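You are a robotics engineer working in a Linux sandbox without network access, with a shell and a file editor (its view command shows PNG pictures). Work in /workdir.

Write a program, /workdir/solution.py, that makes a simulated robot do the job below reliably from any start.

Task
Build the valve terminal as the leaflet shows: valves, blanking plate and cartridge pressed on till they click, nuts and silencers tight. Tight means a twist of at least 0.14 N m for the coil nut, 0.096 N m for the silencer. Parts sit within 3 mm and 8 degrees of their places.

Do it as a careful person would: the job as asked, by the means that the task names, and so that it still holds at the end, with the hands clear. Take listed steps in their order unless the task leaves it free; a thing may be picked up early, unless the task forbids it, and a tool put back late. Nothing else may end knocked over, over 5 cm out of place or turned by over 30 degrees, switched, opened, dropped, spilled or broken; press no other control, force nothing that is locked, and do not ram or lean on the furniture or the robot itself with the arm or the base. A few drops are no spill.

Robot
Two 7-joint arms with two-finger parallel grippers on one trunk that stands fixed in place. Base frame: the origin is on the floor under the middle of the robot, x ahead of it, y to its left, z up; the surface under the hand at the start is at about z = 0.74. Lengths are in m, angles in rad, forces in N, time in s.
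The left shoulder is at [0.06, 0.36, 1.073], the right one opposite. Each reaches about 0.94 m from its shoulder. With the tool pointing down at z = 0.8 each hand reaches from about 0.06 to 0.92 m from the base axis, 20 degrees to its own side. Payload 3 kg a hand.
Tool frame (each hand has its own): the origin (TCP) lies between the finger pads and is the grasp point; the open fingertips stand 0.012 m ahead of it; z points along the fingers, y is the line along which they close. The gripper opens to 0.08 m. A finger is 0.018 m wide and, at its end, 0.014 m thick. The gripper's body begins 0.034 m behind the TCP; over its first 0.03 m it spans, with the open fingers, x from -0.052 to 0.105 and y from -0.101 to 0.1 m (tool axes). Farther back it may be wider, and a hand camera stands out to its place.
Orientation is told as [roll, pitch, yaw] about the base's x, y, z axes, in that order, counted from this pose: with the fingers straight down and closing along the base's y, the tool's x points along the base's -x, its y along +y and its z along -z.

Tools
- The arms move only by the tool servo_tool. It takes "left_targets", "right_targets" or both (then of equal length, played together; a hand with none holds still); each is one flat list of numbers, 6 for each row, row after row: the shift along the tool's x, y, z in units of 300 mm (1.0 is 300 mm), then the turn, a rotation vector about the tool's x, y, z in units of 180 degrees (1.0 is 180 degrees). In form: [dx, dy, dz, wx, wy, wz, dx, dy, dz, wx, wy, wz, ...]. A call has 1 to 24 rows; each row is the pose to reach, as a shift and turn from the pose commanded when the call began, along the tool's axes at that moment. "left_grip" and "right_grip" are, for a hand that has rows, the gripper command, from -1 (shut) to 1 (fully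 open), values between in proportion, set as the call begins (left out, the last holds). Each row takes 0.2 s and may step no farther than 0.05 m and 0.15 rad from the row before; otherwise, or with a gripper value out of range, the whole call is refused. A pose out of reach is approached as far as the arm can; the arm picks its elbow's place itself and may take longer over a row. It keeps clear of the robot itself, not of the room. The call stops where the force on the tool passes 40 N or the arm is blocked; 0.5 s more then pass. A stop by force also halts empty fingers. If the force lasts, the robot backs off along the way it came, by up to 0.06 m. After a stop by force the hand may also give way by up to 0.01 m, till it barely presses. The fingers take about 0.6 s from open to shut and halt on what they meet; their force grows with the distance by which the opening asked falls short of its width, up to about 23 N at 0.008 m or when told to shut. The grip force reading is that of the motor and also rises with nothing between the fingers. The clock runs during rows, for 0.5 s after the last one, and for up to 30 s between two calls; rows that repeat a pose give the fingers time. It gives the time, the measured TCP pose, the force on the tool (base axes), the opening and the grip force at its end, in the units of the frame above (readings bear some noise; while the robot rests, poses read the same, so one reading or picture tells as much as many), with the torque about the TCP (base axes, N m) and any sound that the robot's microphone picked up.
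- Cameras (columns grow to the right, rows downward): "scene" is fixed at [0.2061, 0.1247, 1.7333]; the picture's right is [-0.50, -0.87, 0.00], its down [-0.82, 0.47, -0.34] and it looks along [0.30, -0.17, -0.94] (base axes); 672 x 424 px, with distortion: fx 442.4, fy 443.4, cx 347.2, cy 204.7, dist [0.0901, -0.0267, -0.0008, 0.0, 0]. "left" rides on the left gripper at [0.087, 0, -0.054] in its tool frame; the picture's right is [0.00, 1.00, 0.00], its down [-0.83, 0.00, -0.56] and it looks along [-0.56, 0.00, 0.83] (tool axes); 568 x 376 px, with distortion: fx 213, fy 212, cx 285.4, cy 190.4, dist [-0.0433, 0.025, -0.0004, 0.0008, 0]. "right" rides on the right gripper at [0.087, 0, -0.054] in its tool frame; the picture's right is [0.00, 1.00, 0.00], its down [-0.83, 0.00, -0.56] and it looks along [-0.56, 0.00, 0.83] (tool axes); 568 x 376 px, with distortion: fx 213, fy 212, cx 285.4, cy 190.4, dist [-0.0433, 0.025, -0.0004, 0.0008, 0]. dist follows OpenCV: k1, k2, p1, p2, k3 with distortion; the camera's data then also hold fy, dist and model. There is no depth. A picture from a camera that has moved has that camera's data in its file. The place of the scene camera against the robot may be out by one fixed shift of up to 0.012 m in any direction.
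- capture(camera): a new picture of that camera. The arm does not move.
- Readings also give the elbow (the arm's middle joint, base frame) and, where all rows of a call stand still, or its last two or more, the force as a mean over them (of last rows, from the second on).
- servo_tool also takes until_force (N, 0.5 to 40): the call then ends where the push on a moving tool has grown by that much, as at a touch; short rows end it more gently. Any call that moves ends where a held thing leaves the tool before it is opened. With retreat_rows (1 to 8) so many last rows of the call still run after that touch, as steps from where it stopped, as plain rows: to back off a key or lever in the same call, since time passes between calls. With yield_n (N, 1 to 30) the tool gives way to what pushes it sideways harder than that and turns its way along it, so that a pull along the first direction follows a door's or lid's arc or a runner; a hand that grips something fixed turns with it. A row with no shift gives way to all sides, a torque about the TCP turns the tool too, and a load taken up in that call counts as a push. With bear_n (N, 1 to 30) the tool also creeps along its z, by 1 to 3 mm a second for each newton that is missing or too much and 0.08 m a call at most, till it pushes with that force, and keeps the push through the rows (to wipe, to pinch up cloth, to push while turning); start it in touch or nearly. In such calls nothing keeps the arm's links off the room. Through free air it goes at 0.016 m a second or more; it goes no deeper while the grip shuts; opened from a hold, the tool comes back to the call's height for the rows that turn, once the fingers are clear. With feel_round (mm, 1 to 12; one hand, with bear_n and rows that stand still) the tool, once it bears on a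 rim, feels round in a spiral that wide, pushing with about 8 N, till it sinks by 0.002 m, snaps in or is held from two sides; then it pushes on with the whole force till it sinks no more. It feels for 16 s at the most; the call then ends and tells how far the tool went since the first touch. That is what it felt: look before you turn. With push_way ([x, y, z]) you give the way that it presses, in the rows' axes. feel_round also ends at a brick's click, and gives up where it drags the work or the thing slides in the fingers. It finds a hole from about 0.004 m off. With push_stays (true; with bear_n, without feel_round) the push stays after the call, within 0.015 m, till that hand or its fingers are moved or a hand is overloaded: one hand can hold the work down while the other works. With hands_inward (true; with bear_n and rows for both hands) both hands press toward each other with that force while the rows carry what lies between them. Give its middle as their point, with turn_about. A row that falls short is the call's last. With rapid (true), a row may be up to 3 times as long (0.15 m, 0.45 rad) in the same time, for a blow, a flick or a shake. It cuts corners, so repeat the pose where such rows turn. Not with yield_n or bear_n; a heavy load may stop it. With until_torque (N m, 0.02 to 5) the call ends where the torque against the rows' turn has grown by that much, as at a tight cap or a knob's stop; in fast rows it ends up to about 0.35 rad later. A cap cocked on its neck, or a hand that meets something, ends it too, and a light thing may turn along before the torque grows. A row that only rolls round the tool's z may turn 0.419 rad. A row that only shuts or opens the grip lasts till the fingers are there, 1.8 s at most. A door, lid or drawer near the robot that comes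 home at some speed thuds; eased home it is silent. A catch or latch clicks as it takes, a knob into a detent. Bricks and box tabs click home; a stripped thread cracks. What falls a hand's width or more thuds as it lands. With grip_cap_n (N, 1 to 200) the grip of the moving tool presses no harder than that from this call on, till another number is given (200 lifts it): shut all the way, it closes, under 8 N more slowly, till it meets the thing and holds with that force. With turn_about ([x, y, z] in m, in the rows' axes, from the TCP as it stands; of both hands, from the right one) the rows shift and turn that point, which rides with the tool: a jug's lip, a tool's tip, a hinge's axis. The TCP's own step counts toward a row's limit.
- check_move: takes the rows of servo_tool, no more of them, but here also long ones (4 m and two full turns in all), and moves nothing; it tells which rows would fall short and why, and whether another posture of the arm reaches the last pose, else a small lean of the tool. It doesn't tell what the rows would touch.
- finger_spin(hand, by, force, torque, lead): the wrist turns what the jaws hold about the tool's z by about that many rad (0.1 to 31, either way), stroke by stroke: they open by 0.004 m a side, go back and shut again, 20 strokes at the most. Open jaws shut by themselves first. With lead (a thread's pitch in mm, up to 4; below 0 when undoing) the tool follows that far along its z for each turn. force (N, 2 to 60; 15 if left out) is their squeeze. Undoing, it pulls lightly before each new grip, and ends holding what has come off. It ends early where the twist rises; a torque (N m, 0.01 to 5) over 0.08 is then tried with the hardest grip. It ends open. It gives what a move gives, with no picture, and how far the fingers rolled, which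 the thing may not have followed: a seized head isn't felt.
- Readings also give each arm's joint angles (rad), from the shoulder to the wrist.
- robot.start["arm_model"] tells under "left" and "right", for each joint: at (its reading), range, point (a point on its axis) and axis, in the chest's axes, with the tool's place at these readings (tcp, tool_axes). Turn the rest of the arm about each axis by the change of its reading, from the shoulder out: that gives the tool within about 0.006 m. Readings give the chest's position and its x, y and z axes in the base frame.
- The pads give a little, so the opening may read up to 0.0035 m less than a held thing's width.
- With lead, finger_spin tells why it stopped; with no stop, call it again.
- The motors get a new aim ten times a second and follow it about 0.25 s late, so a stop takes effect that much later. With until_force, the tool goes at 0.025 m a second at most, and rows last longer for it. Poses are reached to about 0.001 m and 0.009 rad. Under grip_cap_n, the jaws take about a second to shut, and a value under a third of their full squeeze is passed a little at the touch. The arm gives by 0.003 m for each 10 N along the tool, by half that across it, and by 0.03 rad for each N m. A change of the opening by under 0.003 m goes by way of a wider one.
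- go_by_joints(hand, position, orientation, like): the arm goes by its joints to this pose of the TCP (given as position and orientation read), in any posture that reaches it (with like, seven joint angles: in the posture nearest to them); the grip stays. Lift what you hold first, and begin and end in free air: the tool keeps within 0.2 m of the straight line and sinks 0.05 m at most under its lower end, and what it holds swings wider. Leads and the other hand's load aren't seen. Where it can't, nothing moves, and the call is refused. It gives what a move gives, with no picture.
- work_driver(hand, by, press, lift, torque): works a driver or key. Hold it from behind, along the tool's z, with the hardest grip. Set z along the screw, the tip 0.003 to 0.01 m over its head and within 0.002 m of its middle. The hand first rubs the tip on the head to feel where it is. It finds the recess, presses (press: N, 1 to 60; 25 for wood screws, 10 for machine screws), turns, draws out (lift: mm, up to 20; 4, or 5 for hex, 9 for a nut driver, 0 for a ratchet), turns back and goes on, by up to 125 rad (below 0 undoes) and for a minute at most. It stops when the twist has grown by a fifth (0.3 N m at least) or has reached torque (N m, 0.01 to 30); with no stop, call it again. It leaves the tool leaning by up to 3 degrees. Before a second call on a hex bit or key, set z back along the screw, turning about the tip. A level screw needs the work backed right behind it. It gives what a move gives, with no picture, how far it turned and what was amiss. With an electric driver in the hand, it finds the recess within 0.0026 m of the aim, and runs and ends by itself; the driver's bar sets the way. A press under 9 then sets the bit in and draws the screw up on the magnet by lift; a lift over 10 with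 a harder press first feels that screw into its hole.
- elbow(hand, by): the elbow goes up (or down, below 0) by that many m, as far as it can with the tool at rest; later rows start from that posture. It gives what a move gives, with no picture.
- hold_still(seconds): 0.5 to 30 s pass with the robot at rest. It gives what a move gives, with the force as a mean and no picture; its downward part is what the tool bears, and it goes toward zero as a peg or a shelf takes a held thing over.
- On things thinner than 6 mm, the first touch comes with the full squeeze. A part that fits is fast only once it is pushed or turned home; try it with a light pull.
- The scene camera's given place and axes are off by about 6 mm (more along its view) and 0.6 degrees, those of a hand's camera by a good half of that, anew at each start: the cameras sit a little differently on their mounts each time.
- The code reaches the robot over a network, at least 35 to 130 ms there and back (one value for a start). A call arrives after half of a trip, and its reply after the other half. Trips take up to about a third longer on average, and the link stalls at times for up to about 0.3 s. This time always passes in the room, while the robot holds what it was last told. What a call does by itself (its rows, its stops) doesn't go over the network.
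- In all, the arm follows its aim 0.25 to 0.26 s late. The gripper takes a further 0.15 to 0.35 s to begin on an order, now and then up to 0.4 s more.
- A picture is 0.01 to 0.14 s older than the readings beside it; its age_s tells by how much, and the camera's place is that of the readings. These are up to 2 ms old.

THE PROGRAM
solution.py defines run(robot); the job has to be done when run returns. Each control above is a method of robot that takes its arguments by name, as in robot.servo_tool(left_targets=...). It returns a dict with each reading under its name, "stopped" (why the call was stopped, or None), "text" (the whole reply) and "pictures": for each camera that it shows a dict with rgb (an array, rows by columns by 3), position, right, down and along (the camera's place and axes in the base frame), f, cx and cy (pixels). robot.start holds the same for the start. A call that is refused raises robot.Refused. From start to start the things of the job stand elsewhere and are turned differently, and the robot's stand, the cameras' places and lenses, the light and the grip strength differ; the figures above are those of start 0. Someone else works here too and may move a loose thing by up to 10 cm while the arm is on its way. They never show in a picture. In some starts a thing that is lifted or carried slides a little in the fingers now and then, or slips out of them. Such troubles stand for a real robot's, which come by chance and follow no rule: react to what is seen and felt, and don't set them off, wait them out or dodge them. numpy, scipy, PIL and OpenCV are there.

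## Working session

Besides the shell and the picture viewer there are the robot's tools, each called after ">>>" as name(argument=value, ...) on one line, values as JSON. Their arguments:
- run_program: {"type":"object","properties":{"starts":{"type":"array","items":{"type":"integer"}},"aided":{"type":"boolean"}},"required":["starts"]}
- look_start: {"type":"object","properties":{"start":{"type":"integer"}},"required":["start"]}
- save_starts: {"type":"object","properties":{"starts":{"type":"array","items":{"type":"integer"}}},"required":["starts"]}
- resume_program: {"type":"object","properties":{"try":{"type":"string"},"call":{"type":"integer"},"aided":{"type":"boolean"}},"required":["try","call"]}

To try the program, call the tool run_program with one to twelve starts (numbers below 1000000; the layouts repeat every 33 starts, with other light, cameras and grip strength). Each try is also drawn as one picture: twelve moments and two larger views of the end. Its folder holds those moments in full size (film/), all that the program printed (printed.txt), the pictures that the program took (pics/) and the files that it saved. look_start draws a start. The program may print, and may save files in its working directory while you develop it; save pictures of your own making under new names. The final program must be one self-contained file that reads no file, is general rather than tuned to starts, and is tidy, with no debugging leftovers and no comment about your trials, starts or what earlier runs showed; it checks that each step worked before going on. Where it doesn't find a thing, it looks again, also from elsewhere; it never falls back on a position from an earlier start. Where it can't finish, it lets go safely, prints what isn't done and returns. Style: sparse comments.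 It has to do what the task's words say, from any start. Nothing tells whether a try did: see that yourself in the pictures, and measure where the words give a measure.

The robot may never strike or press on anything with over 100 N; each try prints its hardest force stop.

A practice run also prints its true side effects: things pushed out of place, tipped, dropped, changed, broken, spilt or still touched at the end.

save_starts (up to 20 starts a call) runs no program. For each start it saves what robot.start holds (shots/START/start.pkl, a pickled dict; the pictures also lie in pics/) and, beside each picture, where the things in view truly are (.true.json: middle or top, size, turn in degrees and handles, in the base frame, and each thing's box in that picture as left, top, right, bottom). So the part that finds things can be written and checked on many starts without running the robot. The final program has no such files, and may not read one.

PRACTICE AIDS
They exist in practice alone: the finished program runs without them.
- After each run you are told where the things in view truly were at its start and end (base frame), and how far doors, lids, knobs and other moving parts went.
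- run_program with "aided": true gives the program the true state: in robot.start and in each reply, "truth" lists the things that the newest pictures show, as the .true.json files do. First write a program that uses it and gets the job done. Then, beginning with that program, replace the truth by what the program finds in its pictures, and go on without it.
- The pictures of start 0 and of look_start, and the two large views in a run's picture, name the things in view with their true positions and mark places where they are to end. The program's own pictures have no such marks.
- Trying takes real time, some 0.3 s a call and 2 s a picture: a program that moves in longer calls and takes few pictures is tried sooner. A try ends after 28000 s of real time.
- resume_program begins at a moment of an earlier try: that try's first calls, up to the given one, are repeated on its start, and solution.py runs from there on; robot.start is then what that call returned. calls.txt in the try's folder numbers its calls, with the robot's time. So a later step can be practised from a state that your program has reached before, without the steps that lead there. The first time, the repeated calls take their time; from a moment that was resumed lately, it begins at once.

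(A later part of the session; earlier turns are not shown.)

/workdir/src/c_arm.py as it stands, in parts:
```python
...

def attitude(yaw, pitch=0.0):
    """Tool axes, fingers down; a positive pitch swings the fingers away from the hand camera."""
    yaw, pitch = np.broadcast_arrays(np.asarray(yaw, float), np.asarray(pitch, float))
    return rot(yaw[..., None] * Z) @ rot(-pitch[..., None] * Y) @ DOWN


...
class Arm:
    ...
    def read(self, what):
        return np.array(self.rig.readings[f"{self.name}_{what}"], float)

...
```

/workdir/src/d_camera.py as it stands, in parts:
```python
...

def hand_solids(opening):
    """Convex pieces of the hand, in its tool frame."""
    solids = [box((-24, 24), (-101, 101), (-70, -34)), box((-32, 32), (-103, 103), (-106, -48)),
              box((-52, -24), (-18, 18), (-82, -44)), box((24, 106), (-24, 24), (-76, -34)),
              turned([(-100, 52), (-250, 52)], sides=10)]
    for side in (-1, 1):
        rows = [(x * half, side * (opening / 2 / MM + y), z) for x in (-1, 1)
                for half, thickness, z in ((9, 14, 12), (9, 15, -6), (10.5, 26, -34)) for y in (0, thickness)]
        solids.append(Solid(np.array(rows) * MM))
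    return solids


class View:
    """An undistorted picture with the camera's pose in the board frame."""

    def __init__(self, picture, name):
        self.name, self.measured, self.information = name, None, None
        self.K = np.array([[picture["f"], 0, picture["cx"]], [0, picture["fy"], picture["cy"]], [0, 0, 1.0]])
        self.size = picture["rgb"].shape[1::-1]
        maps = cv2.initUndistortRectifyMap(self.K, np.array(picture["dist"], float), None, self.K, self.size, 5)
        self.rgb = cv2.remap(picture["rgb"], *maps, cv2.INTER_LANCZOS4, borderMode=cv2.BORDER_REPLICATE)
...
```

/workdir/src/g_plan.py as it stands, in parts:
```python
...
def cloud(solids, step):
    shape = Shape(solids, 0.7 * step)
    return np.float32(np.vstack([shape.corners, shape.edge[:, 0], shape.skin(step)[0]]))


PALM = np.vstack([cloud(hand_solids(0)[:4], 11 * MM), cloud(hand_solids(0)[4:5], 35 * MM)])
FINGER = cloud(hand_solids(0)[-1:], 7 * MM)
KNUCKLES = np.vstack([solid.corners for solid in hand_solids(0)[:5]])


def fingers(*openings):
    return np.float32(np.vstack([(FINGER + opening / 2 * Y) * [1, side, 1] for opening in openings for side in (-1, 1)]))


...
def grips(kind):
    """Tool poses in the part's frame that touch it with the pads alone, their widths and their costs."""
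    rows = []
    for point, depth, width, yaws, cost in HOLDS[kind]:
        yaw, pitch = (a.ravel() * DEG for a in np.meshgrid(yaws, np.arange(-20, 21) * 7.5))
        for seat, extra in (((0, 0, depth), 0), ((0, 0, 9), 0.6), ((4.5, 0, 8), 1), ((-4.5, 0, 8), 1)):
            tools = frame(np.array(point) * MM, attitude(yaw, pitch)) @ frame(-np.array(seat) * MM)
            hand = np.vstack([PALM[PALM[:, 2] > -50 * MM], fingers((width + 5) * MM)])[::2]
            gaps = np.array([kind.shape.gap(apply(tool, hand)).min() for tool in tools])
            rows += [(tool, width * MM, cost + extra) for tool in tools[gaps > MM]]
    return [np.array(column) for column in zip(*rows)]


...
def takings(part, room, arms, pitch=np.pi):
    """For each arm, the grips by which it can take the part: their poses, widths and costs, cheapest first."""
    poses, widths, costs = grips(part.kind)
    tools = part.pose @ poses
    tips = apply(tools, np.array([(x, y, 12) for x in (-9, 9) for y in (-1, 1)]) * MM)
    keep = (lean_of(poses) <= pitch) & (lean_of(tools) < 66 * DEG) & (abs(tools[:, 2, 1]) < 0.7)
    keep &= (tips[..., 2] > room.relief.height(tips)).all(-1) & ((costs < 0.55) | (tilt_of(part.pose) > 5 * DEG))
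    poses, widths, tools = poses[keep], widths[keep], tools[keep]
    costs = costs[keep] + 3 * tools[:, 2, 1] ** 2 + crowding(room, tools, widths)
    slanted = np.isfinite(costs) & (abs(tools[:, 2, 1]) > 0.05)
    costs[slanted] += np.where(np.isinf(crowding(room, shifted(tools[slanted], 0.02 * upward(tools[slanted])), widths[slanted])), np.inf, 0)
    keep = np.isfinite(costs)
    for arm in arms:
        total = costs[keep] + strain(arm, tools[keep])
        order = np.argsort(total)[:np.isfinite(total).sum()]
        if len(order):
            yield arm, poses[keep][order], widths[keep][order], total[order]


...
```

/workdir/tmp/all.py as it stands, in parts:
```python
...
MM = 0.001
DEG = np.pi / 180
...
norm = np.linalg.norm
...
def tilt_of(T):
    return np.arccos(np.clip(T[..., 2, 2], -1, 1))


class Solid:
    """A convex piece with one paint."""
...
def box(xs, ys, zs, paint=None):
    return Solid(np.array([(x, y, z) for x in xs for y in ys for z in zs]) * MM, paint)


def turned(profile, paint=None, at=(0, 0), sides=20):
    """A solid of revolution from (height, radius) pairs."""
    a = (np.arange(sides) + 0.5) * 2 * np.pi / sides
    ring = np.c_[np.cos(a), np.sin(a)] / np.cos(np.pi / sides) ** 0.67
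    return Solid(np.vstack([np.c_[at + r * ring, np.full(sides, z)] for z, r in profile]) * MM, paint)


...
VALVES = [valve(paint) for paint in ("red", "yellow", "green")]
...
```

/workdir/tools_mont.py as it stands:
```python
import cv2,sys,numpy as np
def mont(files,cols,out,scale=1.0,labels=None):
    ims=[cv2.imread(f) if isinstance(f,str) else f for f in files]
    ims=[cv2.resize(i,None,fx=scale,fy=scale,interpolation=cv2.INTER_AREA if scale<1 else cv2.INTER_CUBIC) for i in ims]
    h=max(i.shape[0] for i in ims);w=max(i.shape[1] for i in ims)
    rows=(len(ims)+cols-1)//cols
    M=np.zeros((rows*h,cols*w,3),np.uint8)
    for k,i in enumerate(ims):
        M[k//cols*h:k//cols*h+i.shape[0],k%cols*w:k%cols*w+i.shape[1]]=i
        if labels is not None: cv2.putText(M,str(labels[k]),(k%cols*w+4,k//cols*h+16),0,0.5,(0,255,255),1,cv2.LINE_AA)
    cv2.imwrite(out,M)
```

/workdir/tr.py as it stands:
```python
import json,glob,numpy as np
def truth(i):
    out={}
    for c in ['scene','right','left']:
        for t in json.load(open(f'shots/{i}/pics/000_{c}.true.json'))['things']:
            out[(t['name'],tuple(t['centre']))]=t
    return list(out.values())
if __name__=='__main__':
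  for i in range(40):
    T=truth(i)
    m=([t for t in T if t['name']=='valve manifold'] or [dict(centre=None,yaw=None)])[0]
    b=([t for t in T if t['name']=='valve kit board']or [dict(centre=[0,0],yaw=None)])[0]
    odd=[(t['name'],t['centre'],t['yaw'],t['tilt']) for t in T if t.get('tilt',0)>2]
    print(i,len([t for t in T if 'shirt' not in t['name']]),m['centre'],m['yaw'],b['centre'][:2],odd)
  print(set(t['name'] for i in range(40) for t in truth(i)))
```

View /workdir/tmp/relief.png

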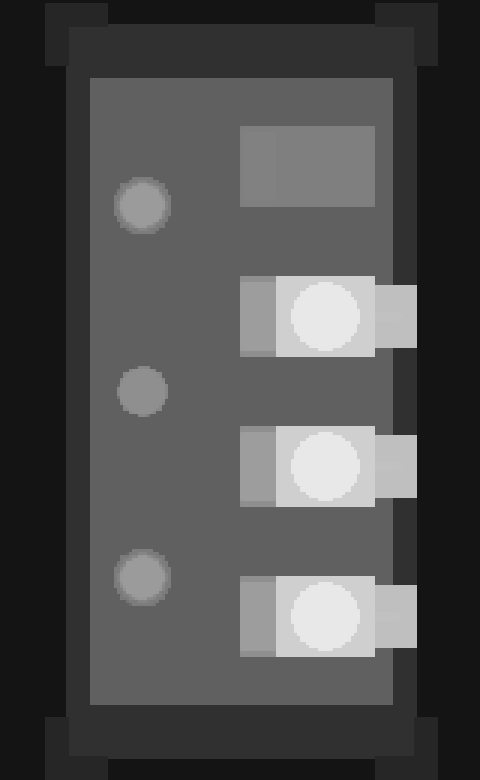

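```bash
cd /workdir; cat > dev/ed.py <<'E'
def sub(f,a,b,n=1):
    f='/workdir/src/'+f if '/' not in f else f
    s=open(f).read(); assert s.count(a)>=1,(f,a); open(f,'w').write(s.replace(a,b,n))
E
python3 - <<'E'
exec(open('dev/ed.py').read())
s=open('src/d_camera.py').read();a=s.index('def hand_solids');b=s.index('class View')
open('src/d_camera.py','w').write(s[:a]+s[b:])
sub('c_arm.py','''def attitude(''','''HOUSING = [box((-24, 24), (-101, 101), (-70, -34)), box((-32, 32), (-103, 103), (-106, -48)),
           box((-52, -24), (-18, 18), (-82, -44)), box((24, 106), (-24, 24), (-76, -34))]
WRIST = turned([(-100, 52), (-250, 52)], sides=10)
JAW = [Solid(np.array([(x * half, y, z) for half, thickness, z in ends for x in (-1, 1) for y in (0, thickness)]) * MM)
       for ends in (((9, 14, 12), (9, 15, -6)), ((9, 15, -6), (10.5, 26, -34)))]


def jaws(points, *openings):
    """Points of a shut finger, as they lie on both fingers at these openings."""
    return [(points + opening / 2 * Y) * [1, side, 1] for opening in openings for side in (-1, 1)]


def attitude(''')
sub('g_plan.py','''PALM = np.vstack([cloud(hand_solids(0)[:4], 11 * MM), cloud(hand_solids(0)[4:5], 35 * MM)])
FINGER = cloud(hand_solids(0)[-1:], 7 * MM)
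KNUCKLES = np.vstack([solid.corners for solid in hand_solids(0)[:5]])


def fingers(*openings):
    return np.float32(np.vstack([(FINGER + opening / 2 * Y) * [1, side, 1] for opening in openings for side in (-1, 1)]))
''','''PALM = np.vstack([cloud(HOUSING, 11 * MM), cloud([WRIST], 35 * MM)])
FINGER = cloud(JAW, 7 * MM)
KNUCKLES = np.vstack([solid.corners for solid in HOUSING + [WRIST]])


def fingers(*openings):
    return np.float32(np.vstack(jaws(FINGER, *openings)))
''')
sub('g_plan.py','''    """Tool poses in the part's frame that touch it with the pads alone, their widths and their costs."""
    rows = []
''','''    """Tool poses in the part's frame that touch it with the pads alone: poses, widths, costs, which use the very tips."""
    if kind in VALVES[1:]:
        return grips(VALVES[0])
    rows, palm = [], PALM[norm(PALM, axis=1) < 65 * MM]
''')
sub('g_plan.py','''            hand = np.vstack([PALM[PALM[:, 2] > -50 * MM], fingers((width + 5) * MM)])[::2]
''','''            hand = np.vstack([palm, fingers((width + 5) * MM)])[::2]
''')
sub('g_plan.py','(tool, width * MM, cost + extra) for','(tool, width * MM, cost + extra, extra > 0) for')
sub('g_plan.py','poses, widths, costs = grips(part.kind)','poses, widths, costs, dainty = grips(part.kind)')
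sub('g_plan.py','((costs < 0.55) | (tilt_of(part.pose) > 5 * DEG))','(~dainty | (tilt_of(part.pose) > 5 * DEG))')
E
(python3 dev/t_plan.py "range(0,17)" > tmp/p1.txt & python3 dev/t_plan.py "range(17,33)" > tmp/p2.txt; wait); cat tmp/p1.txt tmp/p2.txt | sed -E 's/<[lr] [01]\.[0-9] [0-9]+>//g'
```

```text
red valve 5842 1.6
yellow valve 5842 1.6
green valve 5842 1.6
blanking plate 656 1.6
silencer 5464 3.0
coil 984 3.2
cartridge 7872 4.8
coil nut 7872 5.9
1205 203
0 [0.641 0.01 ] 8s bla[18°,205 rests #0 c6.3 lean14]r3.5/7 coi[15°,1231 rests #0 c1.1 lean0]r1.2/0    
1 [0.741 0.01 ] 10s gre[14°,667 rests #0 c3.4 lean0]l1.6/7 bla[0°,987 rests #0 c1.1 lean0]r3.6/7 coir3.7/7 coi[18°,1181 rests #0 c1.2 lean0]r2.1/0 coi[0°,0 rests [-80. 297.  -2.]]FAIL    
2 [ 0.541 -0.09 ] 7s bla[0°,0 rests [ 46. 267.   8.]]FAIL coi[14°,1290 rests #0 c0.7 lean0]r1.3/0 car[0°,0 rests [124. -16.  29.]]FAIL    
3 [ 0.691 -0.04 ] 6s bla[0°,1274 rests #0 c1.8 lean0]r3.3/7 coi[90°,177 rests #9 c10.8 lean89]FAIL coil2.9/15    
4 [ 0.491 -0.04 ] 6s bla[14°,1264 rests #0 c1.6 lean0]r2.7/7 coi[0°,0 rests [126.  24.  16.]]FAIL coir4.2/22    
5 [ 0.741 -0.09 ] 10s yel[15°,845 rests #0 c2.9 lean0]r1.3/0 gre[0°,626 rests #0 c2.7 lean0]r1.2/0 blar3.1/7 coi[0°,423 rests #0 c4.6 lean0]r1.4/0 coir4.9/7 coi[0°,0 rests [108.   7.  16.]]FAIL sill5.4/22    
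6 [0.691 0.01 ] 7s bla[14°,1079 rests #0 c1.2 lean0]r3.3/7 coil3.2/0 sil[89°,0 rests [-60. 299.   1.]]FAIL    
7 [ 0.591 -0.09 ] 7s yel[90°,759 rests #9 c9.8 lean89]FAIL coi[0°,0 rests [ 90. -10.  16.]]FAIL    
8 [0.791 0.01 ] 11s yell2.7/14 gre[0°,657 rests #0 c1.7 lean0]l2.6/15 bla[0°,1038 rests #0 c1.2 lean0]r5.1/15 coil2.8/7 coi[0°,293 rests #0 c7.0 lean0]l4.3/15 coir4.4/15 coi[0°,495 rests #0 c2.5 lean0]l2.5/7 <l 2.6 14> <l 2.2 21> coir2.8/15 <r 2.0 21> silr3.8/22    
9 [0.741 0.01 ] 9s bla[0°,1230 rests #0 c1.3 lean0]r3.8/7 coi[16°,1284 rests #0 c1.3 lean0]l1.8/0 coi[25°,1099 rests #0 c2.5 lean0]l2.3/0 coi[0°,612 rests #0 c3.7 lean0]r2.3/0 coi[0°,0 rests [-57. 295.  -2.]]FAIL coir3.9/22    
10 [0.641 0.06 ] 7s blal5.9/22 coi[0°,341 rests #0 c5.2 lean9]l1.1/0 coi[16°,1290 rests #0 c1.2 lean0]l1.7/0 coir2.8/0    
11 [ 0.691 -0.14 ] 6s blar4.3/22 coi[0°,570 rests #0 c4.1 lean0]r1.6/0 sil[0°,0 rests [115.  53.  14.]]FAIL    
12 [0.641 0.01 ] 10s yel[15°,1544 rests #0 c0.8 lean0]l0.6/0 bla[0°,462 rests #0 c3.0 lean14]r3.9/7 coir4.6/15 coir2.9/7 coi[0°,0 rests [115. -35.   6.]]FAIL silr3.4/22    
13 [0.641 0.01 ] 14s red[15°,1630 rests #0 c0.8 lean0]l0.5/0 gre[15°,1179 rests #0 c0.8 lean0]l0.6/0 bla[0°,861 rests #0 c2.8 lean0]r3.4/7 coir2.6/0 coi[23°,0 rests [-48. 291.   2.]]FAIL   sil[0°,0 rests [126.   3.  14.]]FAIL  
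14 [0.691 0.06 ] 8s yel[18°,796 rests #0 c1.8 lean0]l0.7/0 bla[0°,0 rests [112. 243.   8.]]FAIL coil4.0/7 coi[0°,299 rests #0 c3.6 lean0]l2.2/0 coi[0°,0 rests [ 88. -71.   6.]]FAIL    
15 [ 0.591 -0.09 ] 9s grer2.5/7 blar4.2/22 coi[0°,0 rests [ 99. -86.  16.]]FAIL coi[27°,989 rests #0 c3.4 lean14]r-0.3/0 sil[0°,216 rests #0 c4.1 lean0]r1.0/0    
16 [ 0.641 -0.14 ] 6s bla[15°,996 rests #0 c1.8 lean0]r2.7/7 coi[0°,0 rests [  93. -241.   16.]]FAIL    
red valve 5842 1.7
yellow valve 5842 1.7
green valve 5842 1.7
blanking plate 656 1.8
silencer 5464 3.1
coil 984 3.4
cartridge 7872 5.9
coil nut 7872 7.4
1205 203
17 [ 0.591 -0.09 ] 9s blar3.3/7 sil[0°,0 rests [116.  23.  14.]]FAIL    
18 [ 0.691 -0.09 ] 8s bla[0°,622 rests #0 c3.9 lean14]r3.2/7 coi[17°,1081 rests #0 c1.3 lean0]r1.3/0 coi[90°,167 rests #9 c10.7 lean89]FAIL    
19 [ 0.741 -0.14 ] 10s red[20°,1223 rests #0 c1.5 lean0]r1.4/0 grer4.0/22 blar4.9/22 coir3.5/0 coi[0°,0 rests [  92. -240.   16.]]FAIL coi[32°,1137 rests #0 c2.7 lean13]r0.5/0 coi[0°,0 rests [112. 129.   6.]]FAIL coi[0°,0 rests [100. -86.   6.]]FAIL    
20 [ 0.691 -0.09 ] 9s grer2.7/7 bla[0°,804 rests #0 c2.0 lean0]r3.1/7 coi[0°,299 rests #0 c3.5 lean0]r1.3/0 coi[15°,1148 rests #0 c1.4 lean0]r2.4/0    
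21 [0.741 0.01 ] 7s grel4.8/22 bla[0°,0 rests [ 98. 265.   8.]]FAIL coi[16°,1189 rests #0 c1.5 lean0]l2.3/0 coir3.5/0 coi[0°,0 rests [121. -96.   6.]]FAIL    
22 [ 0.641 -0.09 ] 7s red[15°,463 rests #0 c4.7 lean0]l0.7/0 blar4.9/22 coil2.6/0 silr2.9/22    
23 [ 0.641 -0.04 ] 10s gre[15°,1517 rests #0 c0.9 lean0]l0.7/0 bla[0°,0 rests [112. -29.   8.]]FAIL coi[17°,1410 rests #0 c1.8 lean0]l1.0/0 coir4.3/15 coi[0°,0 rests [ 95. 246.   6.]]FAIL coi[0°,0 rests [107.  21.   6.]]FAIL    
24 [ 0.691 -0.09 ] 6s bla[12°,1243 rests #0 c1.1 lean0]r2.8/7 coir2.6/7 coir2.5/0 coir3.4/7 coi[39°,0 rests [-205.  258.    4.]]FAIL    
25 [0.691 0.01 ] 6s blar3.6/7 coil3.0/0 coil3.1/15 sil[0°,0 rests [ 92. 104.  14.]]FAIL    
26 [ 0.691 -0.04 ] 10s red[15°,521 rests #0 c4.2 lean0]l0.8/0 gre[31°,1540 rests #0 c2.2 lean0]l1.0/0 bla[0°,389 rests #0 c2.4 lean0]r3.6/7 coi[0°,0 rests [-224.  271.   -2.]]FAIL    
27 [ 0.591 -0.09 ] 7s blar2.9/7 coi[0°,675 rests #0 c1.9 lean0]r1.4/0 coir3.9/15    
28 [0.641 0.01 ] 12s yel[17°,1376 rests #0 c0.9 lean0]l0.6/0 gre[12°,1446 rests #0 c0.8 lean0]l0.6/0 bla[0°,513 rests #0 c1.5 lean0]r3.5/7 car[0°,0 rests [100. -17.  29.]]FAIL    
29 [ 0.591 -0.04 ] 6s bla[15°,247 rests #0 c6.2 lean14]r3.0/7 coir3.3/7 car[0°,0 rests [105. -40.  29.]]FAIL    
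30 [0.741 0.01 ] 7s red[90°,462 rests #0 c4.4 lean8]l1.0/0 grel3.7/15 blar5.2/22 coi[0°,0 rests [  97. -117.   16.]]FAIL coir3.3/7 coir3.0/0    
31 [0.691 0.01 ] 10s bla[0°,1215 rests #0 c1.0 lean0]r3.5/7 coi[15°,1327 rests #0 c1.0 lean0]r1.9/0 sil[0°,0 rests [109. -57.  14.]]FAIL    
32 [ 0.591 -0.14 ] 9s gre[15°,754 rests #0 c4.7 lean0]r0.8/0 bla[0°,0 rests [113. -75.   8.]]FAIL coi[0°,0 rests [123. -17.  16.]]FAIL coi[18°,1125 rests #0 c1.5 lean0]r1.3/0 coi[15°,1110 rests #0 c0.8 lean0]r1.3/0 coir4.6/22 coi[0°,0 rests [93. 30.  6.]]FAIL    
```

```bash
cd /workdir; python3 - <<'E'
import pickle,json,glob,numpy as np
from tr import truth
man=pickle.load(open('dev/man.pkl','rb'))
names=set()
for i in range(33):
    T=truth(i);M=man[i]
    L=[t for t in T if 'leaf' in t['name'] or 'basket' in t['name']]
    if i<1: print(L)
    print(i,[(t['name'][:7],((np.array(t['centre'])-[M[0],M[1],.748])*1000).round().astype(int).tolist(),t['yaw']) for t in L if 'leaf' in t['name']],end='; ')
E
tail -c 2500 runs/012_start190/printed.txt
```

```text
[]
0 []; 1 []; 2 []; 3 []; 4 []; 5 []; 6 []; 7 []; 8 []; 9 []; 10 []; 11 []; 12 []; 13 []; 14 []; 15 []; 16 []; 17 []; 18 []; 19 []; 20 []; 21 []; 22 []; 23 []; 24 []; 25 []; 26 []; 27 []; 28 []; 29 []; 30 []; 31 []; 32 []; 
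```

```bash
cd /workdir; python3 - <<'E'
from tools_mont import mont
import glob
f=sorted(glob.glob('runs/013_start1/pics/*left.png'))[1:5]+sorted(glob.glob('runs/013_start1/pics/*right.png'))[-14:]
import json
f=[x for x in f][:4]
mont(f,2,'tmp/m.png',1.0)
E
```

```text
(no output)
```

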